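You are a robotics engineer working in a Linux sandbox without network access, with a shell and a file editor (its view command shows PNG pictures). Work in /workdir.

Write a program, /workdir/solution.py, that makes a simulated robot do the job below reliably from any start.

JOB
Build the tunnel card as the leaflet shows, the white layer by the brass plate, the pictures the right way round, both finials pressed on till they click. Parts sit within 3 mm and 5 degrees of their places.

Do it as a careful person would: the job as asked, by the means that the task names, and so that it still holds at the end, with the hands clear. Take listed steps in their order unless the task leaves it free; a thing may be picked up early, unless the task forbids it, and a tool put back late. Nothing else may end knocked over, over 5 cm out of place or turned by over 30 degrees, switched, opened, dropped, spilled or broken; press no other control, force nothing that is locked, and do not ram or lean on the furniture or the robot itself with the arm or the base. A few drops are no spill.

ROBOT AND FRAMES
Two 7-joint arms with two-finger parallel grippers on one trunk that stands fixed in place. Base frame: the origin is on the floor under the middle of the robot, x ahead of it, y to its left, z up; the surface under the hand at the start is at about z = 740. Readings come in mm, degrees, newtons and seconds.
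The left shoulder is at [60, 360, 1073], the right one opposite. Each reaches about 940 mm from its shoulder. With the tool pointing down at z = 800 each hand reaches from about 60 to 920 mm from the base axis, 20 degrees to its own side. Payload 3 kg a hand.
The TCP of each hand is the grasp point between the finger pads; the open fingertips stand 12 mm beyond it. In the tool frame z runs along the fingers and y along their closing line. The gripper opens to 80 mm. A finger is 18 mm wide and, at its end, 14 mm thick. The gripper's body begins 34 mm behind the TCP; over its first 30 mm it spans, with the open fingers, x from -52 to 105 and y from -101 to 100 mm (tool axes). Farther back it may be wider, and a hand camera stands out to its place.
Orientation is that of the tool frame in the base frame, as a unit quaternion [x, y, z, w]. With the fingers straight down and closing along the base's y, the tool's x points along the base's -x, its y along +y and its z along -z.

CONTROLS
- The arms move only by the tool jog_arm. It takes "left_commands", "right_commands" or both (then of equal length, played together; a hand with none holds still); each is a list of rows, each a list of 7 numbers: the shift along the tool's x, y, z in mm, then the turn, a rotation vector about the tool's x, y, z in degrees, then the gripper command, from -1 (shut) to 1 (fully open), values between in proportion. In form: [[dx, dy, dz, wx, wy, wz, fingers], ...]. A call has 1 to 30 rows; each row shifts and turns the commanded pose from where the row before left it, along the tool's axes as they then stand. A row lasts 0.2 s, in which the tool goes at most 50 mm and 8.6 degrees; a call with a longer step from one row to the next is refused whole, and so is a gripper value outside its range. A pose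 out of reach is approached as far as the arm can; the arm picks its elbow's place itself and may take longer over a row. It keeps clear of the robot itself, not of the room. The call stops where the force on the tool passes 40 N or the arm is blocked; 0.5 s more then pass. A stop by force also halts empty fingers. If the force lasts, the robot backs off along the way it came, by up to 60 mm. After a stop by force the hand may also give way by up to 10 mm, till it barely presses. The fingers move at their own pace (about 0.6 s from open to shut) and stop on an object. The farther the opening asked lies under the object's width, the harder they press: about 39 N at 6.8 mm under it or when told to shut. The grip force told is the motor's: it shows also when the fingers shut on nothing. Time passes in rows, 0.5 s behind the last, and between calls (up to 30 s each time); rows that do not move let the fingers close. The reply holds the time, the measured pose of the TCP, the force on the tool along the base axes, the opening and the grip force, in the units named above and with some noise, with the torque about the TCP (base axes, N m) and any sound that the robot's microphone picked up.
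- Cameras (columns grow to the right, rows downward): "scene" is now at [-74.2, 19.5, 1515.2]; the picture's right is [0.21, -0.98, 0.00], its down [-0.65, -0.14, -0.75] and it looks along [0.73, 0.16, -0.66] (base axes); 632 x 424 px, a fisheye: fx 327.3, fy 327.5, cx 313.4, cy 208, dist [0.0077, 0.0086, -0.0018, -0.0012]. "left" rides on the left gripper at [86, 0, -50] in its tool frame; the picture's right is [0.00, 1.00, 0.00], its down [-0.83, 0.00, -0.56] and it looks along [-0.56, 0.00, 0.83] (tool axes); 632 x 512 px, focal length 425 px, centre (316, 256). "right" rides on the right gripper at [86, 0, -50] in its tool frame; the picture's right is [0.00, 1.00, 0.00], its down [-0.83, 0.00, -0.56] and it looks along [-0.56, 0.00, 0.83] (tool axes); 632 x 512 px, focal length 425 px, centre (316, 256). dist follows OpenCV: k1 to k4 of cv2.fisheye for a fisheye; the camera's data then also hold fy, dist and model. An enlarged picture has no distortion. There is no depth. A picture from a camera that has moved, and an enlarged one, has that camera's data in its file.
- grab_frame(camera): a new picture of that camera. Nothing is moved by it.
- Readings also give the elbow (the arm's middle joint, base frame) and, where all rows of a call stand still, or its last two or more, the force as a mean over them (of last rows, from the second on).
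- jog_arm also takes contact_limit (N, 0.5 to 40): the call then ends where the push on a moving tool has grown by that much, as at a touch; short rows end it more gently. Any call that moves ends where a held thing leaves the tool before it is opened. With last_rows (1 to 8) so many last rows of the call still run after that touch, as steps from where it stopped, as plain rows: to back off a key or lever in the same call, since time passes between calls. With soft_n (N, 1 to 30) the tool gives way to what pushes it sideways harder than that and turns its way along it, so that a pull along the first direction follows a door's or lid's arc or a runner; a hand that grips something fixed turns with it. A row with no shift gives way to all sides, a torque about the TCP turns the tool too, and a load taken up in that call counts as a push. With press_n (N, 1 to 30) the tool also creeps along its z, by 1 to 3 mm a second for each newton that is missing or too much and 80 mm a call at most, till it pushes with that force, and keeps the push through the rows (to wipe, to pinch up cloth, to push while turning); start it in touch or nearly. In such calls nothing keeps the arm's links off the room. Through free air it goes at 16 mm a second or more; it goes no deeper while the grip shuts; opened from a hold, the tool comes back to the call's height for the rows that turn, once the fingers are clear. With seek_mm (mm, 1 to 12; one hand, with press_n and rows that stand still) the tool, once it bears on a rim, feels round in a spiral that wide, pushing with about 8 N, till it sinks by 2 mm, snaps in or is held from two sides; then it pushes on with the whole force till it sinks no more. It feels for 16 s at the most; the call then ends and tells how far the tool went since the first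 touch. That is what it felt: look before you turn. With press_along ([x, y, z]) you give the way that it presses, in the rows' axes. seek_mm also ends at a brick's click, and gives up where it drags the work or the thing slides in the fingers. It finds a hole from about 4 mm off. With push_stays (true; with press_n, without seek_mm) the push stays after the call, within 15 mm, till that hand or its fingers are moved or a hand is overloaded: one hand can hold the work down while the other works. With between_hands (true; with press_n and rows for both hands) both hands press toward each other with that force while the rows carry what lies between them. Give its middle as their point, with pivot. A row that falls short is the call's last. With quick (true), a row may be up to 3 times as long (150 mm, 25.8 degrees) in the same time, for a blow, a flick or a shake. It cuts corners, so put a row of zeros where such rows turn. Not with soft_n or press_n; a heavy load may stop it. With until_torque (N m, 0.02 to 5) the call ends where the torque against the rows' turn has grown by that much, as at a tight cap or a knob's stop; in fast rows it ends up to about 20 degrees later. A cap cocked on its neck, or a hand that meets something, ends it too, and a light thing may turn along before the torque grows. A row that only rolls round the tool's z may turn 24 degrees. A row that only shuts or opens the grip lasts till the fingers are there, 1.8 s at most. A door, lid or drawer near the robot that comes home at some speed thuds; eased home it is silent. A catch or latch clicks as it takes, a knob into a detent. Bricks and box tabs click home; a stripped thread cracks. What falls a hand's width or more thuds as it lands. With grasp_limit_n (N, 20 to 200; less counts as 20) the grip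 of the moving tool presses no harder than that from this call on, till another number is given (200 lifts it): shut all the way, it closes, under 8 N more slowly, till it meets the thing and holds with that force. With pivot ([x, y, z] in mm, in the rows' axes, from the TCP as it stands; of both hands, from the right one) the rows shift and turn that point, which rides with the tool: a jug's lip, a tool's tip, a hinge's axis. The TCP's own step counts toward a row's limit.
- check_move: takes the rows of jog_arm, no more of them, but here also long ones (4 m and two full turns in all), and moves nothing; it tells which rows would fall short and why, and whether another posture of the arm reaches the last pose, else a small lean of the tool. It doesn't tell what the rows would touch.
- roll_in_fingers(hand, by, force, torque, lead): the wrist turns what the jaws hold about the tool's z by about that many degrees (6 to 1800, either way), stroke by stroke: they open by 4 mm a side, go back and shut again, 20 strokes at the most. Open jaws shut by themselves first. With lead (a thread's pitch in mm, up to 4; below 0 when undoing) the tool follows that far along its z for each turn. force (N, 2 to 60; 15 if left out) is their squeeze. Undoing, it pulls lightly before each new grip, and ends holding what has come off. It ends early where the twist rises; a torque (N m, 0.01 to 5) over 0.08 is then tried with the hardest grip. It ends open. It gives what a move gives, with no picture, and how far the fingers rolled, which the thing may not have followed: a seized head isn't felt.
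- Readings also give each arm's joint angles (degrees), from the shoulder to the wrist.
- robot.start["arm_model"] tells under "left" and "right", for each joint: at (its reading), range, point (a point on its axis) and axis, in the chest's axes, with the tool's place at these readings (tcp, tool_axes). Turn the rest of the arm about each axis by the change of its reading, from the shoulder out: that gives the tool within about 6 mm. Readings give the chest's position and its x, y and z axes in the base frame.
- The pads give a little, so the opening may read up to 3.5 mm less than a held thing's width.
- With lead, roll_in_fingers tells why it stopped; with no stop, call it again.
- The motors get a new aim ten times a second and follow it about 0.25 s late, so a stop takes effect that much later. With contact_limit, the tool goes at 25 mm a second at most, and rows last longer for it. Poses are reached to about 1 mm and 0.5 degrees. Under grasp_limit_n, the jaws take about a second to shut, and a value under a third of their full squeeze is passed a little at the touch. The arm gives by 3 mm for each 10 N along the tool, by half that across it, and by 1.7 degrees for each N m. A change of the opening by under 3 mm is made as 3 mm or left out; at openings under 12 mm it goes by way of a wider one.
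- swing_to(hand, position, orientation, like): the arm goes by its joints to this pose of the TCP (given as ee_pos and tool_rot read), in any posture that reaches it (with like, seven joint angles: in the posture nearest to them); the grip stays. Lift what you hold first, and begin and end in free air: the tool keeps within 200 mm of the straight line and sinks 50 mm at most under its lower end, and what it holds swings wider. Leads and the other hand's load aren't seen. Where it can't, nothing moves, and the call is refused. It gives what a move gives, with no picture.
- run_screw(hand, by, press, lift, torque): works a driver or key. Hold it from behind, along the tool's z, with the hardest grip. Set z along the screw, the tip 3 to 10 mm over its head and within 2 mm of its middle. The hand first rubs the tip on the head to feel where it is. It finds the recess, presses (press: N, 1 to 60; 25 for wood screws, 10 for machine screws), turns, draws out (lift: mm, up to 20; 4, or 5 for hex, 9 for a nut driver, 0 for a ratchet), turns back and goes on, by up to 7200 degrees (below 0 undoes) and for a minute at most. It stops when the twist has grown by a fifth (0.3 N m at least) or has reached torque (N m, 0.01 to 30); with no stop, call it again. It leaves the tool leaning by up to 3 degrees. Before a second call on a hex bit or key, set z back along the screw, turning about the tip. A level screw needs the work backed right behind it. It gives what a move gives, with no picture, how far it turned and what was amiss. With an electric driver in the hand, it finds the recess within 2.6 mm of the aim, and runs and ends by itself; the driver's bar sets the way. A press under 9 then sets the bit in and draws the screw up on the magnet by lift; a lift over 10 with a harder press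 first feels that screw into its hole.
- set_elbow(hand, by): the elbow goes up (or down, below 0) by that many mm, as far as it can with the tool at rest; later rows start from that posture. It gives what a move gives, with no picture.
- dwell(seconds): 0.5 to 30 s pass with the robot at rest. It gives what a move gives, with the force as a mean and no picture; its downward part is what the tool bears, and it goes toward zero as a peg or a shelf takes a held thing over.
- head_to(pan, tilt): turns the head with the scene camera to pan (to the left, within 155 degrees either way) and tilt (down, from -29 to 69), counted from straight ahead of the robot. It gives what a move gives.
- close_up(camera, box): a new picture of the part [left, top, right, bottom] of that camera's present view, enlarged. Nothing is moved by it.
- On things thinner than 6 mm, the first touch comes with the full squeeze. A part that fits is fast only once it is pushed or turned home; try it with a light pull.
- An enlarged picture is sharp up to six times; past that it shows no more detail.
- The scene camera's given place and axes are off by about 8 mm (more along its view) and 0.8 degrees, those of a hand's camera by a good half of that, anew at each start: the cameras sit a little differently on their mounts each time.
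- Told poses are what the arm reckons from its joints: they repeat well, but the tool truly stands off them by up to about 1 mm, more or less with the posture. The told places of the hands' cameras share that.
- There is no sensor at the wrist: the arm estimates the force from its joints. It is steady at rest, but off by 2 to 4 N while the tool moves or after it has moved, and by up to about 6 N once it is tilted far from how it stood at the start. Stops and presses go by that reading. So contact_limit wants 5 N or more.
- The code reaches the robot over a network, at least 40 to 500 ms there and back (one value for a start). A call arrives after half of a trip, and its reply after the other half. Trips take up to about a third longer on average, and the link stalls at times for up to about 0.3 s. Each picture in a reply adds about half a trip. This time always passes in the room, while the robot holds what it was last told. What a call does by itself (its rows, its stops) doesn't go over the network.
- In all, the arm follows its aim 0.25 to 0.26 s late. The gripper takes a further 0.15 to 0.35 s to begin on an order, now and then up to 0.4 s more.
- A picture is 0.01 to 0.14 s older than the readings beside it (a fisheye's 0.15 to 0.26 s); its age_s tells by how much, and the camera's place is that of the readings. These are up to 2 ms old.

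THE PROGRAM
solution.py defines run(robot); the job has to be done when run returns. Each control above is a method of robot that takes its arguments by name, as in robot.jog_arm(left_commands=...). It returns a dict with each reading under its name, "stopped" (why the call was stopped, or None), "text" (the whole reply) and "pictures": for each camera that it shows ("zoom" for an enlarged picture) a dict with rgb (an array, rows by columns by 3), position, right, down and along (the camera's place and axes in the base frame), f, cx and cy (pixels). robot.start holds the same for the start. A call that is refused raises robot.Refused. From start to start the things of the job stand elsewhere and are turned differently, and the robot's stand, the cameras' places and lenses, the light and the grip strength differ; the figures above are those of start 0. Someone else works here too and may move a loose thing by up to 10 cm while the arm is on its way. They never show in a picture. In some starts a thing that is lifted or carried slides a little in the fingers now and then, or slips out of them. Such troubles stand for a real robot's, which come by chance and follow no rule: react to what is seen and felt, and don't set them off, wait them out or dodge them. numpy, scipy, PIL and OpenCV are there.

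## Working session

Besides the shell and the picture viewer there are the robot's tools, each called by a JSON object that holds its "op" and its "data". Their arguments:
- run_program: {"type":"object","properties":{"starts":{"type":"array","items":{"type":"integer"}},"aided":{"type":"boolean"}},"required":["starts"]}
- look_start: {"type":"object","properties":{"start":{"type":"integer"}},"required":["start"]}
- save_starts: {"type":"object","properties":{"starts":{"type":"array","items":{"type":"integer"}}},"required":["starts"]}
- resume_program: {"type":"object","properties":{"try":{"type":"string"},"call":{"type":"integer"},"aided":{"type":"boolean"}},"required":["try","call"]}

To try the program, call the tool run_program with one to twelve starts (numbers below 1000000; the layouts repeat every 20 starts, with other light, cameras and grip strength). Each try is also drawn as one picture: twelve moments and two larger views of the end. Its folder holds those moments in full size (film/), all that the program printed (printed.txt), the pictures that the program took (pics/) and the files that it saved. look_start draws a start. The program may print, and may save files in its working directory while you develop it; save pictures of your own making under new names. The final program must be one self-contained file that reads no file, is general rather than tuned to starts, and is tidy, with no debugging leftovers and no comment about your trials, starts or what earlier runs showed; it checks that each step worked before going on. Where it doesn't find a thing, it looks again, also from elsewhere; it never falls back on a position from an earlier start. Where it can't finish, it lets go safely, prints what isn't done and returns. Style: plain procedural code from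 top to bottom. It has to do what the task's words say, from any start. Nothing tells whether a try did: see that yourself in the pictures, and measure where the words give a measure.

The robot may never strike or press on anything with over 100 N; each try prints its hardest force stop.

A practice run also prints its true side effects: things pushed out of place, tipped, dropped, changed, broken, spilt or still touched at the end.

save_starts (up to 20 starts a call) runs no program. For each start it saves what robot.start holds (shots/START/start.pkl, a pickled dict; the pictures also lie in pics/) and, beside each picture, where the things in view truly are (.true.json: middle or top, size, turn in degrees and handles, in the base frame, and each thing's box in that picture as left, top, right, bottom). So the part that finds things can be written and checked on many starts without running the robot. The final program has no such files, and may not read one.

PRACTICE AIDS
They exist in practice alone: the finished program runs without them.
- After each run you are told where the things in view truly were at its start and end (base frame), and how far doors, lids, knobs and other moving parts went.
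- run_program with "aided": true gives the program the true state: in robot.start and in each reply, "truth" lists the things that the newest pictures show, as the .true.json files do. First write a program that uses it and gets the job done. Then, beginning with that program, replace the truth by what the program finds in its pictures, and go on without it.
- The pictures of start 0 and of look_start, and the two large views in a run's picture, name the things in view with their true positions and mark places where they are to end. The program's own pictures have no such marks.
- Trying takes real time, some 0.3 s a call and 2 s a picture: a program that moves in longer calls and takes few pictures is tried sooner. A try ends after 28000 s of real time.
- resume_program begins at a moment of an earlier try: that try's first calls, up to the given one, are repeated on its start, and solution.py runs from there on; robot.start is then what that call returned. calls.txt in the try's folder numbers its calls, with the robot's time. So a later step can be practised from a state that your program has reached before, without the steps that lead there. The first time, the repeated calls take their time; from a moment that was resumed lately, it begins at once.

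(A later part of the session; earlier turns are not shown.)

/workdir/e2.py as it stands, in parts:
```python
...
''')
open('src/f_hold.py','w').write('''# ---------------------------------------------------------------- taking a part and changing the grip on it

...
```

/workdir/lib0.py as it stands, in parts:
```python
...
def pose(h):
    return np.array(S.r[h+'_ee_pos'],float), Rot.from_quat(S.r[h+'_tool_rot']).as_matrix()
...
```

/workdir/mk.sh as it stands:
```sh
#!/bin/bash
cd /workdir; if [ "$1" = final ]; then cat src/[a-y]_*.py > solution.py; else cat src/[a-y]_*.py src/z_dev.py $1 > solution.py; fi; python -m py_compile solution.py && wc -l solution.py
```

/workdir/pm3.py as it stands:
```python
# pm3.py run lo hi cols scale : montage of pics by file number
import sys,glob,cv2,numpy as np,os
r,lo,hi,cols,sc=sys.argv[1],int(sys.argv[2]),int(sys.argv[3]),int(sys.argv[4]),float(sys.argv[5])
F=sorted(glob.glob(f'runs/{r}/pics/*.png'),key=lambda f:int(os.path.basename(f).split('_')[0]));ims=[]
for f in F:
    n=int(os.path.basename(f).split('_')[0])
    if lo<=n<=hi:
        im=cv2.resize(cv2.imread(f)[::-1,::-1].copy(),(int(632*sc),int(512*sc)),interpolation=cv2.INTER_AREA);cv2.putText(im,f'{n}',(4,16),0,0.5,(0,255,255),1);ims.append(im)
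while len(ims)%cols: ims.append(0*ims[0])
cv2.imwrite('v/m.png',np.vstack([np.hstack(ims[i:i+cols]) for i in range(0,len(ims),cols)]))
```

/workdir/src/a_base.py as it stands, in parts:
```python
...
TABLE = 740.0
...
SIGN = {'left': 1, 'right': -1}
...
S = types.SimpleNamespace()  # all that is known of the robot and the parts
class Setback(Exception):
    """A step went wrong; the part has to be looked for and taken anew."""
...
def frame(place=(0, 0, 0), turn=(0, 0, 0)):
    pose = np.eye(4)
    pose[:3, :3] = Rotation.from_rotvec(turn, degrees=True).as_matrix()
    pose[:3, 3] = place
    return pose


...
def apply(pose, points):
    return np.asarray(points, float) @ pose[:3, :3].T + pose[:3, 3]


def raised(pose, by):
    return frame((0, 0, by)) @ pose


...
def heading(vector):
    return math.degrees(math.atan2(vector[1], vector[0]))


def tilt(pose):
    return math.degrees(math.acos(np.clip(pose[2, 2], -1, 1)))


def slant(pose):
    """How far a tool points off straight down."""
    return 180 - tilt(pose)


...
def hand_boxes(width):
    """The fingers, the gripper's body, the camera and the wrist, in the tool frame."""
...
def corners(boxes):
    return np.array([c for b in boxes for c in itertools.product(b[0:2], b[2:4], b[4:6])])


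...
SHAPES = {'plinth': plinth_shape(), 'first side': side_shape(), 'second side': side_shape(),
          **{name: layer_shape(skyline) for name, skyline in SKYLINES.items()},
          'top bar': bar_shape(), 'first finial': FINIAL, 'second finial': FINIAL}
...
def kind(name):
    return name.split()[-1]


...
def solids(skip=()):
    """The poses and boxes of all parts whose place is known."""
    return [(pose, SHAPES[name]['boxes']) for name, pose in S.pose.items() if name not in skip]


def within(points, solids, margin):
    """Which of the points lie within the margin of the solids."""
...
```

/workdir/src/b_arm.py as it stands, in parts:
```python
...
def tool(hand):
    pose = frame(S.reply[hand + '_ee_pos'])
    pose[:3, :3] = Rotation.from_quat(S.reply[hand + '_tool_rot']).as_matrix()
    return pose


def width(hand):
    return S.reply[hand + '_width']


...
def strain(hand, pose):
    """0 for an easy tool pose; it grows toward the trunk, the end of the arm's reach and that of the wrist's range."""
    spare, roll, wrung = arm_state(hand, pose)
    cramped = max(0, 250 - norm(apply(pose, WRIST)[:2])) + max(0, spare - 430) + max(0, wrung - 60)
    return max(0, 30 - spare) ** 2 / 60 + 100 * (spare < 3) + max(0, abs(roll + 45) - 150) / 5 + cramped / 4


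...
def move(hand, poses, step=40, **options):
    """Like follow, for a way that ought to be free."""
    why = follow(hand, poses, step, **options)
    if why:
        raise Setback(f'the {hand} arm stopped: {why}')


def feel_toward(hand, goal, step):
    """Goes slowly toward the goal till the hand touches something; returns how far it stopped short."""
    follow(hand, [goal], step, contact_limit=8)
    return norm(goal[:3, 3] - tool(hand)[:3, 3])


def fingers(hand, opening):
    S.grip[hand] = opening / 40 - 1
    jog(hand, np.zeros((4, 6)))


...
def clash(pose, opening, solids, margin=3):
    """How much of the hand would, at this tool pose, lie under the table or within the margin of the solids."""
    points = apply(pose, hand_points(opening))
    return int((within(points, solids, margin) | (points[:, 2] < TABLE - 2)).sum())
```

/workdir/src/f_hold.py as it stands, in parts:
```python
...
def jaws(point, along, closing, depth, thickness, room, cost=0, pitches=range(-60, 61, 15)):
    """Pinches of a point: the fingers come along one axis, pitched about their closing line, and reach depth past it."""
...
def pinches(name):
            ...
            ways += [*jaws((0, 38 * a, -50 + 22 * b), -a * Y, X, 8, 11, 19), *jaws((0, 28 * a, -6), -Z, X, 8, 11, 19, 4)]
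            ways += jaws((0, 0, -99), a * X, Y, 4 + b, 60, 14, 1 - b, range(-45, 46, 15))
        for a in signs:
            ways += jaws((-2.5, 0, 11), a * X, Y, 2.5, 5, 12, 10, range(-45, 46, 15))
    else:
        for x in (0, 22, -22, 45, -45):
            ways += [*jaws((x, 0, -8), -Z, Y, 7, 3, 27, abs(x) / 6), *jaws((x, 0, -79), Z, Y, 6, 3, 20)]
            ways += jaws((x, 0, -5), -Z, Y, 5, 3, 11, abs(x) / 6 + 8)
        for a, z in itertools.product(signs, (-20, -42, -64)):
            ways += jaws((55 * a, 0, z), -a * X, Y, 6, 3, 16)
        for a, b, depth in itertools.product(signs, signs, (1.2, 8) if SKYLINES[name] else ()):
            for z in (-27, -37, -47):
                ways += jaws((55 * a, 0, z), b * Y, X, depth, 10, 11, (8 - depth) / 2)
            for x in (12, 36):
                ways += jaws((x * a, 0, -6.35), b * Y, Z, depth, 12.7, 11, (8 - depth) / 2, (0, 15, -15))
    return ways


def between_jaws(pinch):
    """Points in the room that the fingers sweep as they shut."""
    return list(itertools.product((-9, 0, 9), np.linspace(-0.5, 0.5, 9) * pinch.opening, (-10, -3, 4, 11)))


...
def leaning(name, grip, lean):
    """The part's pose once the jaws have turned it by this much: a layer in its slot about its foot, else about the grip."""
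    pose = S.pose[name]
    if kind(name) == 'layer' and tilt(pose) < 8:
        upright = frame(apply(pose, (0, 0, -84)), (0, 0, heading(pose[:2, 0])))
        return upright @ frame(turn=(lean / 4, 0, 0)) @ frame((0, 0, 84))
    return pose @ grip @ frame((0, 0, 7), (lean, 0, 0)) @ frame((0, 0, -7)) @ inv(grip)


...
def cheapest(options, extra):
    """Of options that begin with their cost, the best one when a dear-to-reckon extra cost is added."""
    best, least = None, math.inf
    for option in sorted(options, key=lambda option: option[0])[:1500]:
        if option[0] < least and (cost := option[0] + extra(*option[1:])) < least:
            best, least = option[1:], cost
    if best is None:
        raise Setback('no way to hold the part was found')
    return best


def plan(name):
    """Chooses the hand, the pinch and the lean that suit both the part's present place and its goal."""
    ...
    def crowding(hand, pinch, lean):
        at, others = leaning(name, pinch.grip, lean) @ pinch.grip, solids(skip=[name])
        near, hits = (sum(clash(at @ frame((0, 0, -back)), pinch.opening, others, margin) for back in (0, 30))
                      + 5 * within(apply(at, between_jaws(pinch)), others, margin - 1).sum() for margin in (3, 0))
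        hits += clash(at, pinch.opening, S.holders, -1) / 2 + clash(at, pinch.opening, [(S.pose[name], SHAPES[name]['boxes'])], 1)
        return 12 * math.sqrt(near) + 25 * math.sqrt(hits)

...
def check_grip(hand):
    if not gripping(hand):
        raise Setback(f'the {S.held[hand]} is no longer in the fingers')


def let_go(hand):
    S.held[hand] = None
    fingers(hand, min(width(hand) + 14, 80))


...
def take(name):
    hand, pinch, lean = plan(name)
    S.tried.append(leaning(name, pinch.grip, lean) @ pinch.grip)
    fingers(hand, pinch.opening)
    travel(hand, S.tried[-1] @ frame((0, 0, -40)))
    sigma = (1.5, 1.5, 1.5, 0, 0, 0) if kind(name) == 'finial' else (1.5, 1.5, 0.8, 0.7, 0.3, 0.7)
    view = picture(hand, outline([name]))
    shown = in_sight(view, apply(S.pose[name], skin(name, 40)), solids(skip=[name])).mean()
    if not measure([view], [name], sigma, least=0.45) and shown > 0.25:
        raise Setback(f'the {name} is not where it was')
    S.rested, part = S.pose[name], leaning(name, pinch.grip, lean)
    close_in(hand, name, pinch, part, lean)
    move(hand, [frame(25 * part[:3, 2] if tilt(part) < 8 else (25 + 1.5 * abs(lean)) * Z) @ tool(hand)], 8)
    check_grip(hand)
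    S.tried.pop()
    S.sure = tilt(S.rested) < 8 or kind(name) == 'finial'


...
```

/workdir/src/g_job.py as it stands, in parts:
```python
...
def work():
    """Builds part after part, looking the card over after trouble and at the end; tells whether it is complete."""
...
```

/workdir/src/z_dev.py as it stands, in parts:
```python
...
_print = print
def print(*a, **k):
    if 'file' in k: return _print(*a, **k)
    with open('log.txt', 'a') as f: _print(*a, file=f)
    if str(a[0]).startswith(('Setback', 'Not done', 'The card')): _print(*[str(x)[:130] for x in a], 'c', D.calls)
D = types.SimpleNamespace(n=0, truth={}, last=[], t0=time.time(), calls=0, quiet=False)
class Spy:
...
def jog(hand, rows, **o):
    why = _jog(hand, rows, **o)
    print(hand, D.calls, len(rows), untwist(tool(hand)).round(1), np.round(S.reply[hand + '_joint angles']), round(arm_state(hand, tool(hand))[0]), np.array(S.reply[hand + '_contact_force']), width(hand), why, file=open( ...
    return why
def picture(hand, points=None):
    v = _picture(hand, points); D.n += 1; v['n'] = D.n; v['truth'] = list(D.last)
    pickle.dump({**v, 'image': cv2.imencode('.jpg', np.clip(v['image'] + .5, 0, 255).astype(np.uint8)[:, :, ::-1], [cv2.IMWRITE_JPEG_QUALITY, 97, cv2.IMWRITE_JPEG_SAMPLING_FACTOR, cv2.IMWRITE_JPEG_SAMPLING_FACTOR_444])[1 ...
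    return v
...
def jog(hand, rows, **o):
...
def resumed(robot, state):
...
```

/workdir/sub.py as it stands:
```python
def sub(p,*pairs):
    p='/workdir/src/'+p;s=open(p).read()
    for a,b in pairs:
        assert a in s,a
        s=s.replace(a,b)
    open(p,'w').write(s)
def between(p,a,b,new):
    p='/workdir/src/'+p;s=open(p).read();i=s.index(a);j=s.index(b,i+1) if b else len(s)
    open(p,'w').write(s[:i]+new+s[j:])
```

{"op": "resume_program", "data": {"try": "036_start416", "call": 106, "aided": true}}

```text
start 416: the program ran to its end; ended at 306 s after 30 calls; force stops 0; side effects: none; picture: runs/038_start416/film.png
truly, at the start (base frame, mm): tunnel card plinth middle [569.0, 44.0, 750.0], turned -180.0 degrees; yellow sky layer middle [616.0, 199.0, 791.0], turned -85.0 degrees; purple cliff layer middle [741.0, 209.0, 791.0], turned -85.0 degrees; red boat layer middle [532.0, 193.0, 791.0], turned -85.0 degrees; blue wave layer middle [658.0, 203.0, 791.0], turned -85.0 degrees; green dune layer middle [575.0, 196.0, 791.0], turned -85.0 degrees; white window layer middle [697.0, 206.0, 791.0], turned -85.0 degrees; grooved side middle [768.0, -126.0, 806.0], turned -104.0 degrees; grooved side middle [748.0, -203.0, 806.0], turned -104.0 degrees; top bar middle [617.0, -129.0, 760.0], turned -104.0 degrees; blue finial middle [679.0, -120.0, 756.0], turned -104.0 degrees; blue finial middle [667.0, -166.0, 756.0], turned -104.0 degrees; layer stand middle [637.0, 201.0, 751.0], turned -85.0 degrees; frame rest middle [692.0, -148.0, 750.0], turned -104.0 degrees; number five card middle [608.0, -353.0, 762.0], turned -90.0 degrees; number eight card middle [694.0, -353.0, 762.0], turned -90.0 degrees
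truly, at the end (base frame, mm): tunnel card plinth middle [569.0, 44.0, 750.0], turned -180.0 degrees; yellow sky layer middle [592.0, 184.0, 801.0], turned -92.0 degrees; purple cliff layer middle [741.0, 209.0, 791.0], turned -85.0 degrees; red boat layer middle [531.0, 193.0, 791.0], turned -85.0 degrees; blue wave layer middle [657.0, 203.0, 791.0], turned -85.0 degrees; green dune layer middle [571.0, 196.0, 791.0], turned -85.0 degrees; white window layer middle [696.0, 206.0, 791.0], turned -85.0 degrees; grooved side middle [631.0, 45.0, 805.0], turned -180.0 degrees; grooved side middle [508.0, 44.0, 805.0], turned 0.0 degrees; top bar middle [617.0, -129.0, 760.0], turned -104.0 degrees; blue finial middle [679.0, -120.0, 756.0], turned -104.0 degrees; blue finial middle [667.0, -166.0, 756.0], turned -104.0 degrees; layer stand middle [636.0, 201.0, 751.0], turned -85.0 degrees; number nine card middle [608.0, -465.0, 762.0], turned -90.0 degrees; number five card middle [608.0, -353.0, 762.0], turned -90.0 degrees; number three card middle [694.0, -465.0, 762.0], turned -90.0 degrees
```

```bash
cd /workdir && cut -c1-900 runs/038_start416/log.txt | tail -32; ls runs/038_start416/*.pkl | tail -4; cat > pl.py <<'E'
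import pickle,sys,types,numpy as np,importlib.util
spec=importlib.util.spec_from_file_location('s','/workdir/off.py');m=importlib.util.module_from_spec(spec);spec.loader.exec_module(m)
globals().update({k:v for k,v in vars(m).items() if not k.startswith('__')})
np.set_printoptions(precision=1,suppress=True,linewidth=200)
def load(f):
    vars(S).update(pickle.load(open(f,'rb')))
    S.robot=types.SimpleNamespace(start=pickle.load(open('/workdir/shots/0/start.pkl','rb')))
    if not hasattr(S,'reply'): S.reply=S.robot.start
def show(name,n=10):
    def ch(options,extra):
        L=sorted([(o[0]+extra(*o[1:]),o) for o in sorted(options,key=lambda o:o[0])[:1500]],key=lambda t:t[0])
        print(len(options))
        for c,(c0,hand,p,lean) in L[:n]:
            at=leaning(name,p.grip,lean)@p.grip
            print(round(c),round(c0),hand,'tip',apply(p.grip,(0,0,12)),'dir',p.grip[:3,2],'close',p.grip[:3,1],p.opening,lean,'slant',round(slant(at)))
        return L[0][1][1:]
    m.cheapest=ch; return m.plan(name)
if __name__=='__main__':
    load(sys.argv[1]); show(sys.argv[2],25)
E
cat src/[a-y]_*.py > off.py; python3 pl.py $(ls runs/038_start416/s*.pkl | tail -1) 'yellow layer'
```

```text
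    v[1, 2] yellow layer 0.34/[103, 81] d [-5.8 11.9  0.4 -3.4 -0.1 -0.7] vs [34.2 21.5 -9.7] tilt 3/26 yaw -86/-92
    v[1, 2] yellow layer 0.40/[99, 84] d [ -3.2 -16.    1.5   0.9  -0.   -0.1] vs [39.  13.  -8.7] tilt 1/26 yaw 95/-92
    ratings (yellow layer [631.5 197.  834.3   0.6   0.6  94.9] (v1 v2) 0.70) -> (-0.03 -0.20)
    v[1, 2] yellow layer 0.42/[99, 81] d [-12.7   7.3   6.6  -7.4  -4.6  -3.6] vs [29.  28.1 -3.5] tilt 9/26 yaw -88/-92
    v[1, 2] yellow layer 0.37/[98, 80] d [12.4 -8.9  3.3  6.4  4.5 -2.1] vs [30.5 27.9 -6.9] tilt 8/26 yaw 93/-92
    ratings (yellow layer [626.1 215.7 839.   -9.3   1.7 -88.5] (v1 v2) 0.70) -> (-0.02 -0.14)
    inspect (yellow layer) -> False
  survey ((v1 v2 v3 v4 v5 v6)) c 111 t 228.3
  cand yellow layer False [3, 4, 5, 6, 7, 8, 9, 10] | 0.47 vs [-14.8  12.1  -9.8] tilt 4/26 yaw -92/-92 | 0.24 vs [-19.7  29.3  -9.8] tilt 4/26 yaw -85/-92 | 0.21 vs [-11.1 -74.  -10.2] tilt 3/26 yaw -81/-92
  cand yellow layer True [3, 4, 5, 6, 7, 8, 9, 10] | 0.93 vs [-0.8  0.4 -0.6] tilt 25/26 yaw -92/-92 | 0.62 vs [-1.  28.2 -9.8] tilt 143/26 yaw 100/-92 | 0.47 vs [ -4.  -62.4   6.2] tilt 132/26 yaw 77/-92
    v[11, 12] yellow layer 0.95/[84, 84] d [ 0.8 -0.3  0.7 -0.2 -0.9 -0.3] vs [-1.4 -0.4 -0.1] tilt 25/26 yaw -92/-92
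    v[11, 12] yellow layer 0.77/[82, 76] d [-0.7  0.3  0.6  0.2  0.9 -0.3] vs [-1.3 -0.3 -0.2] tilt 25/26 yaw 88/-92
    v[11, 12] yellow layer 0.69/[84, 82] d [ 0.9  0.3 -0.3 -0.2  0.8  0.3] vs [-1.3 -0.5 -0.4] tilt 155/26 yaw -92/-92
    v[11, 12] yellow layer 0.75/[82, 84] d [-0.8 -0.3 -0.6  0.2 -1.1  0.2] vs [-1.3 -0.3 -0.2] tilt 155/26 yaw 88/-92
    ratings (yellow layer [572.7 185.3 838.9  18.4 -21.3 -90.5] (v11 v12) 0.70) -> (0.95 0.95)
    inspect (yellow layer) -> True
lying [('yello', [592.0, 184.0, 801.0], -92.0, 26), ('green', [571.0, 196.0, 791.0], -85.0, 4)] [79.6, 79.8] c 136
[[ -0.04   0.9   -0.42 572.75]
 [ -1.    -0.03   0.04 185.27]
 [  0.02   0.43   0.9  838.89]
 [  0.     0.     0.     1.  ]]
[{'name': 'yellow sky layer', 'centre': [592.0, 184.0, 801.0], 'size': [120.0, 3.0, 84.0], 'yaw': -92.0, 'tilt': 26, 'foot_top_z': [762.0, 840.0]}, {'name': 'purple cliff layer', 'centre': [741.0, 209.0, 791.0], 'size': [120.0, 3.0, 84.0], 'yaw': -85.0, 'tilt': 0, 'foot_top_z': [749.0, 833.0]}, {'name': 'red boat layer', 'centre': [531.0, 193.0, 791.0], 'size': [120.0, 3.0, 84.0], 'yaw': -85.0, 'tilt': 0, 'foot_top_z': [749.0, 833.0]}, {'name': 'blue wave layer', 'centre': [657.0, 203.0, 791.0], 'size': [120.0, 3.0, 84.0], 'yaw': -85.0, 'tilt': 0, 'foot_top_z': [749.0, 833.0]}, {'name': 'green dune layer', 'centre': [571.0, 196.0, 791.0], 'size': [120.0, 3.0, 84.0], 'yaw': -85.0, 'tilt': 4, 'foot_top_z': [749.0, 833.0]}, {'name': 'white window layer', 'centre': [696.0, 206.0, 791.0], 'size': [120.0, 3.0, 84.0], 'yaw': -85.0, 'tilt': 4, 'foot_top_z': [749.0, 833.0]}, {'name': 'layer stand
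    plan (yellow layer) -> (left ([  23.3    0.    -3.2   -0.  -165.    -0. ] 3 30 6.17) 20)
runs/038_start416/v009.pkl
runs/038_start416/v010.pkl
runs/038_start416/v011.pkl
runs/038_start416/v012.pkl
3016
109 24 left tip [ 20.2   0.  -14.8] dir [-0.3  0.  -1. ] close [0. 1. 0.] 30 20 slant 14
109 16 left tip [-1.3  0.  -9.8] dir [-0.3  0.  -1. ] close [0. 1. 0.] 14 0 slant 28
109 17 left tip [-1.3  0.  -9.8] dir [-0.3  0.  -1. ] close [ 0. -1.  0.] 14 0 slant 28
110 20 left tip [20.7  0.  -9.8] dir [-0.3  0.  -1. ] close [0. 1. 0.] 14 0 slant 28
110 17 left tip [-23.8   0.  -14.8] dir [-0.3  0.  -1. ] close [0. 1. 0.] 30 12 slant 18
110 20 left tip [20.7  0.  -9.8] dir [-0.3  0.  -1. ] close [ 0. -1.  0.] 14 0 slant 28
110 12 left tip [-23.8   0.  -14.8] dir [-0.3  0.  -1. ] close [0. 1. 0.] 30 0 slant 28
110 12 left tip [-23.8   0.  -14.8] dir [-0.3  0.  -1. ] close [ 0. -1.  0.] 30 0 slant 28
112 27 right tip [ 20.2   0.  -14.8] dir [-0.3  0.  -1. ] close [ 0. -1.  0.] 30 -20 slant 14
112 19 right tip [-1.3  0.  -9.8] dir [-0.3  0.  -1. ] close [ 0. -1.  0.] 14 0 slant 28
113 23 right tip [20.7  0.  -9.8] dir [-0.3  0.  -1. ] close [ 0. -1.  0.] 14 0 slant 28
113 20 right tip [-23.8   0.  -14.8] dir [-0.3  0.  -1. ] close [ 0. -1.  0.] 30 -12 slant 18
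113 15 right tip [-23.8   0.  -14.8] dir [-0.3  0.  -1. ] close [ 0. -1.  0.] 30 0 slant 28
113 20 left tip [ -1.8   0.  -14.8] dir [-0.3  0.  -1. ] close [0. 1. 0.] 30 20 slant 14
114 30 left tip [ 20.2   0.  -14.8] dir [-0.3  0.  -1. ] close [ 0. -1.  0.] 30 -20 slant 14
115 18 left tip [-20.2   0.  -14.8] dir [ 0.3  0.  -1. ] close [0. 1. 0.] 30 12 slant 20
115 18 left tip [-20.2   0.  -14.8] dir [ 0.3  0.  -1. ] close [ 0. -1.  0.] 30 -12 slant 20
115 22 right tip [-1.3  0.  -9.8] dir [-0.3  0.  -1. ] close [0. 1. 0.] 14 0 slant 28
115 22 left tip [-23.8   0.  -14.8] dir [-0.3  0.  -1. ] close [ 0. -1.  0.] 30 -12 slant 18
115 26 right tip [20.7  0.  -9.8] dir [-0.3  0.  -1. ] close [0. 1. 0.] 14 0 slant 28
116 17 right tip [-23.8   0.  -14.8] dir [-0.3  0.  -1. ] close [0. 1. 0.] 30 0 slant 28
116 31 left tip [ 20.2   0.  -14.8] dir [-0.3  0.  -1. ] close [0. 1. 0.] 30 28 slant 12
116 31 right tip [ 20.2   0.  -14.8] dir [-0.3  0.  -1. ] close [0. 1. 0.] 30 20 slant 14
116 24 right tip [ -1.8   0.  -14.8] dir [-0.3  0.  -1. ] close [ 0. -1.  0.] 30 -20 slant 14
118 26 left tip [23.3  0.  -9.8] dir [ 0.3  0.  -1. ] close [0. 1. 0.] 14 12 slant 20
```

```bash
cd /workdir && cat > pl2.py <<'E'
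from pl import *
load(sys.argv[1]); name=sys.argv[2]
others=solids(skip=[name]); L=[]
for a,z,depth,room in itertools.product((1,-1),(-20,-31,-42,-53,-64,-75),(6,2),(16,10)):
  for p in jaws((55*a,0,z),-a*X,Y,depth,3,room,0,range(-75,76,15)):
    if p.grip[1,1]<0: continue
    for lean in (0,8,-8,12,-12,20,-20,28,-28):
        at=leaning(name,p.grip,lean)@p.grip
        low=apply(at,corners(hand_boxes(p.opening)))[:,2].min()-TABLE
        if low<-4 or slant(at)>100: continue
        near,hits=(sum(clash(at@frame((0,0,-b)),p.opening,others,mg) for b in (0,30)) for mg in (3,0))
        bj=within(apply(at,between_jaws(p)),others,1).sum()
        hol=clash(at,p.opening,S.holders,-1); own=clash(at,p.opening,[(S.pose[name],SHAPES[name]['boxes'])],1)
        if hits+bj<3: L.append((near+5*hits+hol+own*2,a,z,depth,room,p.grip[:3,2].round(1),lean,round(slant(at)),round(low),near,hits,bj,hol,own,[round(min(strain(h,at),strain(h,at@frame(turn=(0,0,180))))) for h in SIGN]))
for l in sorted(L,key=lambda l:l[0]+abs(l[6])/5)[:40]: print(*l)
E
python3 pl2.py runs/038_start416/s0136.pkl 'yellow layer'; python3 pm3.py 038_start416 0 999 4 0.6; ls runs/038_start416/pics | tail
```

```text
29 -1 -53 2 10 [ 0.7  0.  -0.7] 12 46 17 19 2 0 0 0 [0, 512]
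65 1 -53 2 16 [-0.3  0.  -1. ] 28 12 46 23 2 0 0 16 [0, 0]
153_right.json
153_right.png
156_right.json
156_right.png
158_right.json
158_right.png
162_zoom.json
162_zoom.png
164_zoom.json
164_zoom.png
```

```bash
cd /workdir && for r in 024_start121 024_start132 028_start214 024_start122 026_start138 021_start110 021_start113; do echo == $r; python3 - $r <<'E'
import re,sys
L=open(f'runs/{sys.argv[1]}/jog.txt').read().split('\n'); log=open(f'runs/{sys.argv[1]}/log.txt').read().split('\n')
last=-9
out=[]
for i,l in enumerate(L):
    m=re.search(r'\] (-?[\d.]+) (None|stopped)',l)
    if m and 2.6<float(m.group(1))<8:
        c=int(l.split()[1])
        if i-last>6:
            k=[j for j,x in enumerate(log) if x.startswith('  take') and int(x.split(' c ')[1].split()[0])<c][-1]
            print('\n',log[k+1][:110],end=' : ')
            print([ (x.split()[0][0],x.split()[1],re.search(r'\] (-?[\d.]+) (None|stopped)',x).group(1)) for x in L[i:i+6] if x])
        last=i
E
done
```

```text
== 024_start121

     plan (first side) -> (left ([  4.2   0.   17.7 166.3   0.  -68.9] 5 17 17.50) 0) : [('l', '86', '3.5'), ('l', '87', '3.5'), ('l', '88', '3.5'), ('r', '90', '80.0'), ('r', '92', '80.0'), ('r', '94', '80.0')]

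     plan (top bar) -> (right ([ 64.   32.    6.5 127.3 127.3   0. ] 18 32 0.00) 0) : [('l', '689', '5.2'), ('r', '690', '31.8'), ('r', '691', '31.8'), ('r', '692', '31.8'), ('l', '694', '5.2'), ('r', '695', '39.8')]
== 024_start132

     plan (first side) -> (right ([ -9.2   0.   17.7 166.3   0.   68.9] 5 17 17.50) 0) : [('r', '47', '3.4'), ('r', '48', '3.4'), ('r', '50', '3.4'), ('r', '51', '3.4'), ('r', '52', '3.4'), ('l', '54', '80.0')]

     plan (green layer) -> (left ([-22.   0.  -3.   0. 180.   0.] 3 30 3.67) -28) : [('l', '391', '5.6'), ('l', '392', '1.7'), ('l', '393', '1.7'), ('r', '395', '79.8'), ('r', '397', '79.8'), ('r', '399', '79.8')]
== 028_start214

     plan (second side) -> (right ([   0.     0.    -6.   127.3 -127.3    0. ] 11 30 0.00) 0) : [('r', '75', '3.7'), ('r', '76', '3.7'), ('r', '77', '17.8'), ('r', '78', '17.8'), ('r', '80', '17.8'), ('r', '82', '29.6')]
== 024_start122

     plan (first side) -> (right ([-11.7   0.    8.5   0.   75.    0. ] 5 17 12.50) 0) : [('r', '84', '3.7'), ('r', '85', '3.7'), ('r', '86', '3.7'), ('l', '88', '80.0'), ('l', '90', '80.0'), ('l', '92', '80.0')]
== 026_start138

     plan (first side) -> (right ([-11.7   0.    8.5   0.   75.    0. ] 5 17 12.50) 0) : [('r', '85', '3.3'), ('r', '86', '3.3'), ('r', '87', '3.3'), ('l', '89', '79.9'), ('l', '91', '79.9'), ('l', '93', '79.9')]
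== 021_start110

     plan (red layer) -> (right ([ 20.7   0.   -3.2   0.  165.    0. ] 3 30 6.17) 28) : [('r', '195', '6.8'), ('r', '196', '29.9'), ('r', '197', '29.9'), ('r', '198', '29.9'), ('l', '200', '79.9'), ('l', '202', '79.9')]

     plan (red layer) -> (right ([-23.3   0.   -3.2   0.  165.    0. ] 3 30 6.17) 28) : [('r', '217', '7.0'), ('r', '218', '29.9'), ('r', '219', '29.9'), ('r', '221', '29.9'), ('r', '223', '29.9'), ('r', '225', '29.9')]

     plan (red layer) -> (right ([ -1.3   0.   -3.2   0.  165.    0. ] 3 30 2.50) 28) : [('r', '230', '7.0'), ('r', '231', '29.9'), ('r', '232', '29.9'), ('r', '233', '29.9'), ('l', '234', '79.9'), ('l', '236', '79.9')]
== 021_start113

     plan (green layer) -> (left ([  0.   0.  -3.   0. 180.   0.] 3 30 0.00) 28) : [('l', '393', '5.9'), ('l', '394', '30.4'), ('l', '395', '30.4'), ('l', '396', '30.4'), ('l', '398', '30.4'), ('l', '400', '30.4')]

     plan (green layer) -> (left ([ 22.   0.  -3. 180.   0.   0.] 3 30 3.67) -28) : [('l', '412', '5.9'), ('l', '413', '29.7'), ('l', '414', '29.7'), ('l', '416', '29.7'), ('l', '418', '29.7'), ('l', '420', '79.5')]
```

```bash
cd /workdir && cp -r src bak/src_1200 && python3 - <<'E'
from sub import *
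sub('f_hold.py',
("""    pose = S.pose[name]
    if kind(name) == 'layer' and tilt(pose) < 8:
        upright = frame(apply(pose, (0, 0, -84)), (0, 0, heading(pose[:2, 0])))
        return upright @ frame(turn=(lean / 4, 0, 0)) @ frame((0, 0, 84))
    return pose @ grip @ frame((0, 0, 7), (lean, 0, 0)) @ frame((0, 0, -7)) @ inv(grip)
""","""    pose, pads = S.pose[name], grip @ frame((0, 0, 7))
    if kind(name) == 'layer' and tilt(pose) < 8:
        upright = frame(apply(pose, (0, 0, -84)), (0, 0, heading(pose[:2, 0])))
        return upright @ frame(turn=(lean / 4, 0, 0)) @ frame((0, 0, 84))
    if kind(name) == 'layer' and tilt(pose) < 45:  # it leans on something, and turns about its length
        pads = frame(pads[:3, 3])
    return pose @ pads @ frame(turn=(lean, 0, 0)) @ inv(pads)
"""),
("np.linspace(-0.5, 0.5, 9) * pinch.opening","np.linspace(-0.5, 0.5, 15) * pinch.opening"),
("others, margin - 1).sum()","others, margin - 0.4).sum()"),
("for option in sorted(options, key=lambda option: option[0])[:1500]:","for option in sorted(options, key=lambda option: option[0])[:4000]:"),
("""        for a, z in itertools.product(signs, (-20, -42, -64)):
            ways += jaws((55 * a, 0, z), -a * X, Y, 6, 3, 16)
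""","""        for a, z in itertools.product(signs, (-20, -42, -53, -64, -75)):
            ways += [*jaws((55 * a, 0, z), -a * X, Y, 6, 3, 16), *jaws((57 * a, 0, z), -a * X, Y, 3, 3, 11, 8)]
"""))
E
cat src/[a-y]_*.py > off.py; sed -i 's/\[:1500\]/[:4000]/' pl.py; time python3 pl.py runs/038_start416/s0136.pkl 'yellow layer'
```

```text
3848
143 109 left tip [-54.4   0.  -76.5] dir [ 0.9  0.  -0.5] close [ 0. -1.  0.] 14 -12 slant 62
163 111 left tip [-54.1   0.  -53.8] dir [ 1.   0.  -0.3] close [ 0. -1.  0.] 14 -12 slant 77
168 116 left tip [-54.4   0.  -76.5] dir [ 0.9  0.  -0.5] close [ 0. -1.  0.] 14 -20 slant 61
170 118 left tip [-54.1   0.  -53.8] dir [ 1.   0.  -0.3] close [ 0. -1.  0.] 14 -20 slant 76
171 104 left tip [-54.4   0.  -54.5] dir [ 0.9  0.  -0.5] close [ 0. -1.  0.] 14 0 slant 64
173 112 left tip [-54.4   0.  -65.5] dir [ 0.9  0.  -0.5] close [ 0. -1.  0.] 14 -12 slant 62
176 103 left tip [-49.2   0.  -54.6] dir [ 1.   0.  -0.3] close [ 0. -1.  0.] 19 -12 slant 77
177 109 left tip [-54.1   0.  -64.8] dir [ 1.   0.  -0.3] close [ 0. -1.  0.] 14 -12 slant 77
189 114 left tip [-54.4   0.  -54.5] dir [ 0.9  0.  -0.5] close [ 0. -1.  0.] 14 -12 slant 62
189 116 left tip [-54.1   0.  -64.8] dir [ 1.   0.  -0.3] close [ 0. -1.  0.] 14 -20 slant 76
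193 110 left tip [-49.2   0.  -54.6] dir [ 1.   0.  -0.3] close [ 0. -1.  0.] 19 -20 slant 76
196 121 left tip [-54.4   0.  -54.5] dir [ 0.9  0.  -0.5] close [ 0. -1.  0.] 14 -20 slant 61
198 118 left tip [-54.4   0.  -65.5] dir [ 0.9  0.  -0.5] close [ 0. -1.  0.] 14 -20 slant 61
199 103 left tip [-49.8   0.  -67. ] dir [ 0.9  0.  -0.5] close [ 0. -1.  0.] 19 -12 slant 62
199 122 left tip [-54.   0. -42.] dir [1. 0. 0.] close [ 0. -1.  0.] 14 -20 slant 91
200 115 left tip [-54.   0. -42.] dir [1. 0. 0.] close [ 0. -1.  0.] 14 -12 slant 91
201 101 left tip [-49.8   0.  -78. ] dir [ 0.9  0.  -0.5] close [ 0. -1.  0.] 19 -12 slant 62
202 116 left tip [43.7  0.  -9.8] dir [-0.3  0.  -1. ] close [0. 1. 0.] 14 0 slant 28
202 96 left tip [-49.8   0.  -56. ] dir [ 0.9  0.  -0.5] close [ 0. -1.  0.] 19 0 slant 64
203 116 left tip [43.7  0.  -9.8] dir [-0.3  0.  -1. ] close [ 0. -1.  0.] 14 0 slant 28
203 123 left tip [-54.4   0.  -76.5] dir [ 0.9  0.  -0.5] close [ 0. -1.  0.] 14 -28 slant 61
205 119 right tip [43.7  0.  -9.8] dir [-0.3  0.  -1. ] close [ 0. -1.  0.] 14 0 slant 28
206 106 left tip [-54.9   0.  -66.1] dir [ 0.7  0.  -0.7] close [ 0. -1.  0.] 14 0 slant 51
207 103 left tip [-54.1   0.  -42.8] dir [ 1.   0.  -0.3] close [ 0. -1.  0.] 14 0 slant 78
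207 108 left tip [-49.8   0.  -78. ] dir [ 0.9  0.  -0.5] close [ 0. -1.  0.] 19 -20 slant 61
real	0m36.611s
user	0m36.758s
sys	0m0.048s
```

```bash
cd /workdir && python3 - <<'E'
from sub import *
sub('f_hold.py',
("""    move(hand, [frame(25 * part[:3, 2] if tilt(part) < 8 else (25 + 1.5 * abs(lean)) * Z) @ tool(hand)], 8)
    check_grip(hand)
""","""    gripped = tool(hand)
    move(hand, [frame(25 * part[:3, 2] if tilt(part) < 8 else (25 + 1.5 * abs(lean)) * Z) @ gripped], 8)
    if pinch.thickness == 3 and width(hand) > 3.3:
        feel_toward(hand, gripped, 3)
        let_go(hand)
        move(hand, [gripped @ frame((0, 0, -45))], 15)
        raise Setback(f'the fingers caught a second layer with the {name}')
    check_grip(hand)
"""))
E
cat > src/r14.py <<'E'
def tr(tag):
    print(tag, [(t['name'][:5], t['centre'], t['yaw'], t['tilt']) for t in D.last if 'layer' in t['name']], [width(h) for h in SIGN], 'c', D.calls)
_bi, _ci = build_in, close_in
def build_in(name):
    if name == STOP: raise KeyboardInterrupt
    _bi(name)
def close_in(hand, name, *a):
    try: _ci(hand, name, *a)
    finally: picture(hand); tr('  closed')
STOP = 'purple layer'
def run(robot):
    try:
        robot = Spy(robot); resumed(robot, '/workdir/runs/038_start416/s0136.pkl'); S.reply = robot.start
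        work()
    except KeyboardInterrupt: pass
    except Exception: traceback.print_exc(file=sys.stdout)
E
./mk.sh src/r14.py; tail -3 runs/038_start416/calls.txt
```

```text
1731 solution.py
134 300.3 s close_up
135 305.8 s jog_arm
136 305.9 s close_up
```

{"op": "resume_program", "data": {"try": "038_start416", "call": 136, "aided": true}}

```text
start 416: the program ran to its end; ended at 432 s after 47 calls; force stops 0; side effects: none; picture: runs/039_start416/film.png
truly, at the start (base frame, mm): tunnel card plinth middle [569.0, 44.0, 750.0], turned -180.0 degrees; yellow sky layer middle [616.0, 199.0, 791.0], turned -85.0 degrees; purple cliff layer middle [741.0, 209.0, 791.0], turned -85.0 degrees; red boat layer middle [532.0, 193.0, 791.0], turned -85.0 degrees; blue wave layer middle [658.0, 203.0, 791.0], turned -85.0 degrees; green dune layer middle [575.0, 196.0, 791.0], turned -85.0 degrees; white window layer middle [697.0, 206.0, 791.0], turned -85.0 degrees; grooved side middle [768.0, -126.0, 806.0], turned -104.0 degrees; grooved side middle [748.0, -203.0, 806.0], turned -104.0 degrees; top bar middle [617.0, -129.0, 760.0], turned -104.0 degrees; blue finial middle [679.0, -120.0, 756.0], turned -104.0 degrees; blue finial middle [667.0, -166.0, 756.0], turned -104.0 degrees; layer stand middle [637.0, 201.0, 751.0], turned -85.0 degrees; frame rest middle [692.0, -148.0, 750.0], turned -104.0 degrees; number five card middle [608.0, -353.0, 762.0], turned -90.0 degrees; number eight card middle [694.0, -353.0, 762.0], turned -90.0 degrees
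truly, at the end (base frame, mm): tunnel card plinth middle [569.0, 44.0, 750.0], turned -180.0 degrees; yellow sky layer middle [570.0, 9.0, 802.0], turned -180.0 degrees; purple cliff layer middle [737.0, 210.0, 791.0], turned -85.0 degrees; red boat layer middle [528.0, 192.0, 791.0], turned -85.0 degrees; blue wave layer middle [653.0, 202.0, 791.0], turned -85.0 degrees; green dune layer middle [568.0, 195.0, 791.0], turned -85.0 degrees; white window layer middle [699.0, 207.0, 791.0], turned -85.0 degrees; grooved side middle [631.0, 45.0, 805.0], turned -180.0 degrees; grooved side middle [508.0, 44.0, 805.0], turned 0.0 degrees; top bar middle [617.0, -129.0, 760.0], turned -104.0 degrees; blue finial middle [679.0, -120.0, 756.0], turned -104.0 degrees; blue finial middle [667.0, -166.0, 756.0], turned -104.0 degrees; layer stand middle [632.0, 201.0, 751.0], turned -85.0 degrees; frame rest middle [692.0, -148.0, 750.0], turned -104.0 degrees; number five card middle [608.0, -353.0, 762.0], turned -90.0 degrees; number eight card middle [694.0, -353.0, 762.0], turned -90.0 degrees
```

```bash
cd /workdir; grep -v "plinth+" runs/039_start416/log.txt | cut -c1-330; ls runs/039_start416/pics | grep png | tr '\n' ' '; python3 pm3.py 039_start416 0 999 5 0.49
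```

```text
  build_in (yellow layer) c 136 t 305.9
    v[1, 2] yellow layer 0.89/[88, 92] d [0.1 0.2 0.1 0.  0.4 0. ] vs [-1.3 -0.5  0.1] tilt 25/26 yaw -92/-92
    v[1, 2] yellow layer 0.75/[79, 91] d [ 0.1 -0.3  0.1 -0.1 -0.4  0. ] vs [-1.2 -0.3  0.1] tilt 25/26 yaw 88/-92
    v[1, 2] yellow layer 0.64/[85, 92] d [ 0.  -0.3 -0.1  0.1 -0.3 -0. ] vs [-1.2 -0.4  0.1] tilt 155/26 yaw -92/-92
    v[1, 2] yellow layer 0.68/[83, 90] d [-0.   0.3 -0.1 -0.1  0.3 -0. ] vs [-1.2 -0.4  0.1] tilt 155/26 yaw 88/-92
    ratings (yellow layer [572.9 184.9 839.1  18.7 -21.1 -90.4] (v1 v2) 0.70) -> (0.95 0.89)
    inspect (yellow layer) -> True
    misfit (yellow layer) -> (176.79 -5.12 90.59)
    misfit (yellow layer) -> (176.79 -5.12 90.59)
  take (yellow layer) c 140 t 314.5
    plan (yellow layer) -> (left ([-64.8   0.  -70.5 155.9   0.   90. ] 3 14 13.00) -20)
    v[3] yellow layer 0.92/[64] d [-0.6 -0.8  0.4  0.2 -0.1  0.2] vs [-1.9  0.1  0.2] tilt 25/26 yaw -92/-92
    [stopped] stopped in row 6 (left hand): the force on the tool changed by as much as was asked; the commanded pose now lies on the row's line, as far along as th t 358.7 c 146
  closed [('yello', [609.0, 183.0, 804.0], -83.0, 14), ('purpl', [741.0, 209.0, 791.0], -86.0, 0), ('red b', [532.0, 193.0, 791.0], -86.0, 0), ('blue ', [657.0, 202.0, 791.0], -86.0, 0), ('green', [574.0, 196.0, 791.0], -86.0, 0), ('white', [695.0, 205.0, 791.0], -86.0, 6), ('layer', [636.0, 201.0, 751.0], -86.0, 0)] [8.3, 79.8]
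  study (left yellow layer) c 149 t 366.7
    v[5, 6, 7] yellow layer 0.62/[41, 55, 55] d [-15.9   0.5  13.2   0.6  -9.7   0.2] vs [ 53.8  91.1 -32.9] tilt 150/60 yaw 59/-120
    ratings (yellow layer [506.6  25.8 877.7 139.7  79.2 -36.7] (v5 v6 v7) 1) -> (0.66 0.29 0.27)
    v[5, 6, 7] yellow layer 0.45/[23, 56, 52] d [  3.9   0.9   2.2   0.6 -11.3   1.5] vs [ 33.8  57.1 -30.3] tilt 132/60 yaw 57/-120
    ratings (yellow layer [480.6 -16.7 888.8 127.7  70.4 -56.7] (v5 v6 v7) 1) -> (0.85 0.45 0.37)
    v[5, 6, 7] yellow layer 0.47/[63, 70, 70] d [-5.5  0.9 -4.4  0.4  8.4  1.4] vs [ 15.   27.  -18.9] tilt 92/60 yaw 36/-120
    ratings (yellow layer [456.  -55.8 926.6  93.8  51.6 -89.9] (v5 v6 v7) 1) -> (0.86 0.30 0.29)
    v[5, 6, 7] yellow layer 0.71/[67, 75, 76] d [-1.1 -0.3  0.9 -0.6 20.2  0. ] vs [-0.2 -0.7  0. ] tilt 60/60 yaw -121/-120
    ratings (yellow layer [ 444.6  -79.2  967.9   61.9   36.  -107.4] (v5 v6 v7) 1) -> (0.85 0.93 0.87)
    v[5, 6, 7] yellow layer 0.70/[67, 75, 76] d [-1.1 -0.3  0.9 -0.6  0.2  0.2] vs [-0.2 -0.7  0. ] tilt 60/60 yaw -121/-120
    ratings (yellow layer [ 444.6  -79.3  967.9   61.9   36.  -107.4] (v5 v6 v7) 1) -> (0.86 0.93 0.87)
    v[5, 6, 7] yellow layer 0.70/[67, 75, 76] d [ -1.1  -0.3   0.9  -0.5 -19.7   0.3] vs [-0.2 -0.7 -0. ] tilt 60/60 yaw -121/-120
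    ratings (yellow layer [ 444.6  -79.2  967.9   61.9   36.  -107.4] (v5 v6 v7) 1) -> (0.85 0.95 0.87)
    v[5, 6, 7] yellow layer 0.44/[94, 63, 61] d [-0.7  0.8  0.9  0.7 -5.6  1.6] vs [-7.9 -8.6 37.7] tilt 26/60 yaw -121/-120
    ratings (yellow layer [ 445.   -71.  1022.4   27.9   14.6 -119. ] (v5 v6 v7) 1) -> (0.70 0.21 0.16)
    v[5, 6, 7] yellow layer 0.42/[58, 47, 45] d [ 2.5  0.7  6.2  0.6 -3.8  1.9] vs [-6.8 -6.4 56.9] tilt 4/60 yaw -122/-120
    ratings (yellow layer [ 454.2  -55.8 1045.8    4.8    1.9 -121.8] (v5 v6 v7) 1) -> (0.68 0.10 0.00)
    v[5, 6, 7] yellow layer 0.58/[53, 15, 15] d [-0.9  1.1 -0.1  0.6  7.7  0.8] vs [ 7.  16.  91.1] tilt 27/60 yaw -121/-120
    ratings (yellow layer [ 479.6  -14.3 1075.4  -28.4  -16.9 -118.3] (v5 v6 v7) 1) -> (0.87 0.17 0.04)
  hand_over (left yellow layer) c 155 t 378.3
    v[8] yellow layer 0.98/[51] d [ 0.1 -0.7  0.6 -0.1 -0.   0.5] vs [ 0.4 -1.1  0.3] tilt 33/33 yaw -95/-95
    v[9] yellow layer 0.96/[78] d [ 0.1 -0.2 -0.2  0.   0.1  0. ] vs [ 0.6 -1.2  0.7] tilt 33/33 yaw -95/-95
  closed [('yello', [490.0, 0.0, 990.0], -95.0, 33), ('purpl', [737.0, 210.0, 791.0], -85.0, 0), ('red b', [528.0, 192.0, 791.0], -85.0, 0), ('blue ', [653.0, 202.0, 791.0], -85.0, 0), ('green', [568.0, 195.0, 791.0], -85.0, 3), ('white', [699.0, 207.0, 791.0], -85.0, 6), ('layer', [632.0, 201.0, 751.0], -85.0, 0)] [1.8, 1.8] c 
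  put (right yellow layer) c 168 t 407.4
    v[11, 12] yellow layer 0.94/[35, 36] d [-0.4 -0.1 -1.   0.   0.   0. ] vs [-0.4 -0.5  1.1] tilt 0/0 yaw -180/-180
    v[13, 14] yellow layer 0.97/[35, 45] d [-0.   0.1  0.2  0.1 -0.1 -0.1] vs [-0.8  0.3  0.9] tilt 0/0 yaw -180/-180
    v[15, 16] yellow layer 0.93/[14, 45] d [ 0.2 -0.1 -0.1 -0.1  0.1 -0.1] vs [-1.  -0.3  0.2] tilt 0/0 yaw -180/-180
    misfit (yellow layer) -> (0.58 18.89 0.21)
    misfit (yellow layer) -> (0.58 18.89 0.21)
    v[17, 18] yellow layer 0.97/[57, 59] d [0.3 0.  0.2 0.1 0.1 0.1] vs [-1.2  0.3  0.3] tilt 0/0 yaw -180/-180
    v[17, 18] yellow layer 0.97/[57, 60] d [ 0.3 -0.  -3.8  0.1  0.1  0.1] vs [-1.2  0.3  0.3] tilt 0/0 yaw -180/-180
    v[17, 18] yellow layer 0.97/[57, 60] d [ 0.3 -0.  -7.7  0.   0.1  0. ] vs [-1.2  0.3  0.4] tilt 0/0 yaw -180/-180
    v[17, 18] yellow layer 0.67/[49, 59] d [ 0.5 -0.  -2.3  0.1  1.3  0. ] vs [-2.3  0.3  9.8] tilt 1/0 yaw -180/-180
    v[17, 18] yellow layer 0.46/[27, 63] d [-0.1 -0.1  3.4  0.1  4.7 -0. ] vs [-4.2  0.4 19.4] tilt 5/0 yaw -180/-180
    misfit (yellow layer) -> (0.41 0.19 0.12)
166_zoom.png 168_zoom.png 171_zoom.png 176_zoom.png 180_left.png 184_left.png 186_zoom.png 188_zoom.png 194_zoom.png 196_zoom.png 200_right.png 207_zoom.png 208_zoom.png 210_zoom.png 211_zoom.png 213_zoom.png 214_zoom.png 217_zoom.png 218_zoom.png 
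```

View /workdir/v/m.png

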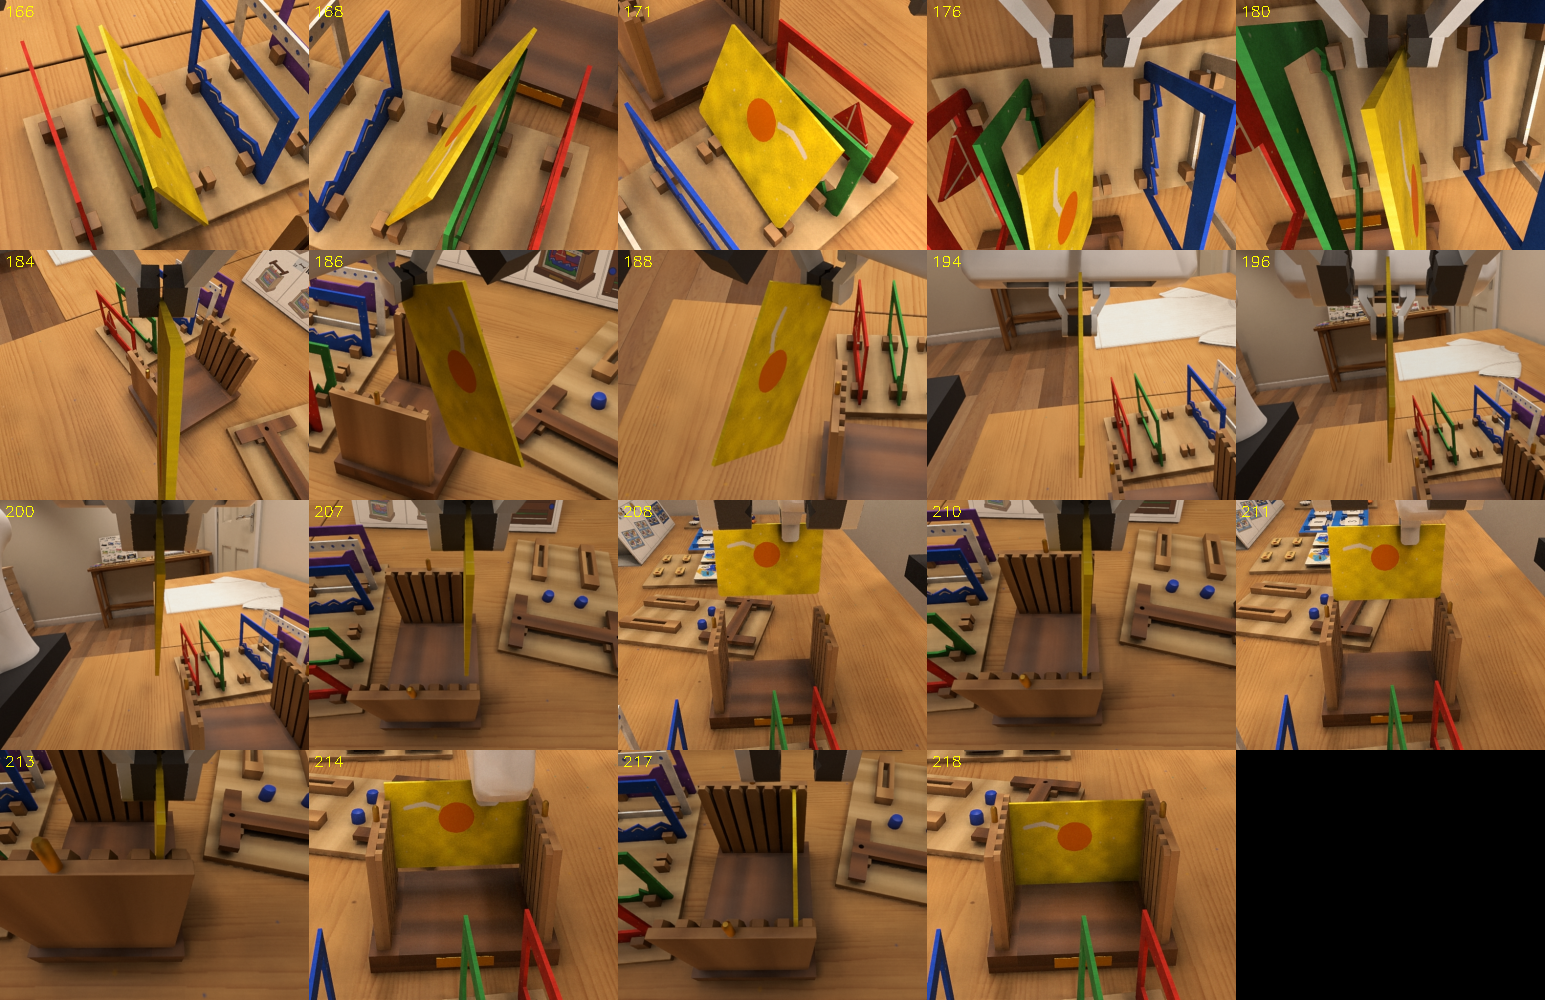

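```bash
cd /workdir && cat > src/r15.py <<'E'
def tr(tag):
    print(tag, [(t['name'][:3], [round(x) for x in t['centre']], round(t['yaw']), t['tilt']) for t in D.last if 'layer' in t['name']], [width(h) for h in SIGN], 'c', D.calls)
_bi, _ci, _take = build_in, close_in, take
DONE = set()
def build_in(name):
    if name == 'top bar': _print('layers in'); raise KeyboardInterrupt
    _bi(name)
def close_in(hand, name, *a):
    try: _ci(hand, name, *a)
    finally:
        if name in DONE: picture(hand); tr('  closed')
def take(name):
    if name in DONE:
        pickle.dump({k: v for k, v in vars(S).items() if k not in ('robot',)}, open(f't{D.calls:04d}.pkl', 'wb'))
        tr('  lying')
    _take(name)
    if kind(name) == 'layer' and name not in DONE and name not in ('white layer',):
        DONE.add(name); rng = np.random.default_rng(int(S.rested[0, 3] * 100))
        hand = next(h for h in SIGN if S.held[h] == name)
        move(hand, [frame(S.rested[:3, 1] * rng.choice((-1, 1)) * rng.uniform(3, 7) + Z * rng.uniform(10, 70)) @ tool(hand)])
        fingers(hand, 16); move(hand, [raised(tool(hand), 20)]); fingers(hand, 0)
        raise Setback('test drop ' + name)
_r = run
def run(robot):
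    try: _r(robot)
    except KeyboardInterrupt: pass
E
./mk.sh src/r15.py
```

```text
1741 solution.py
```

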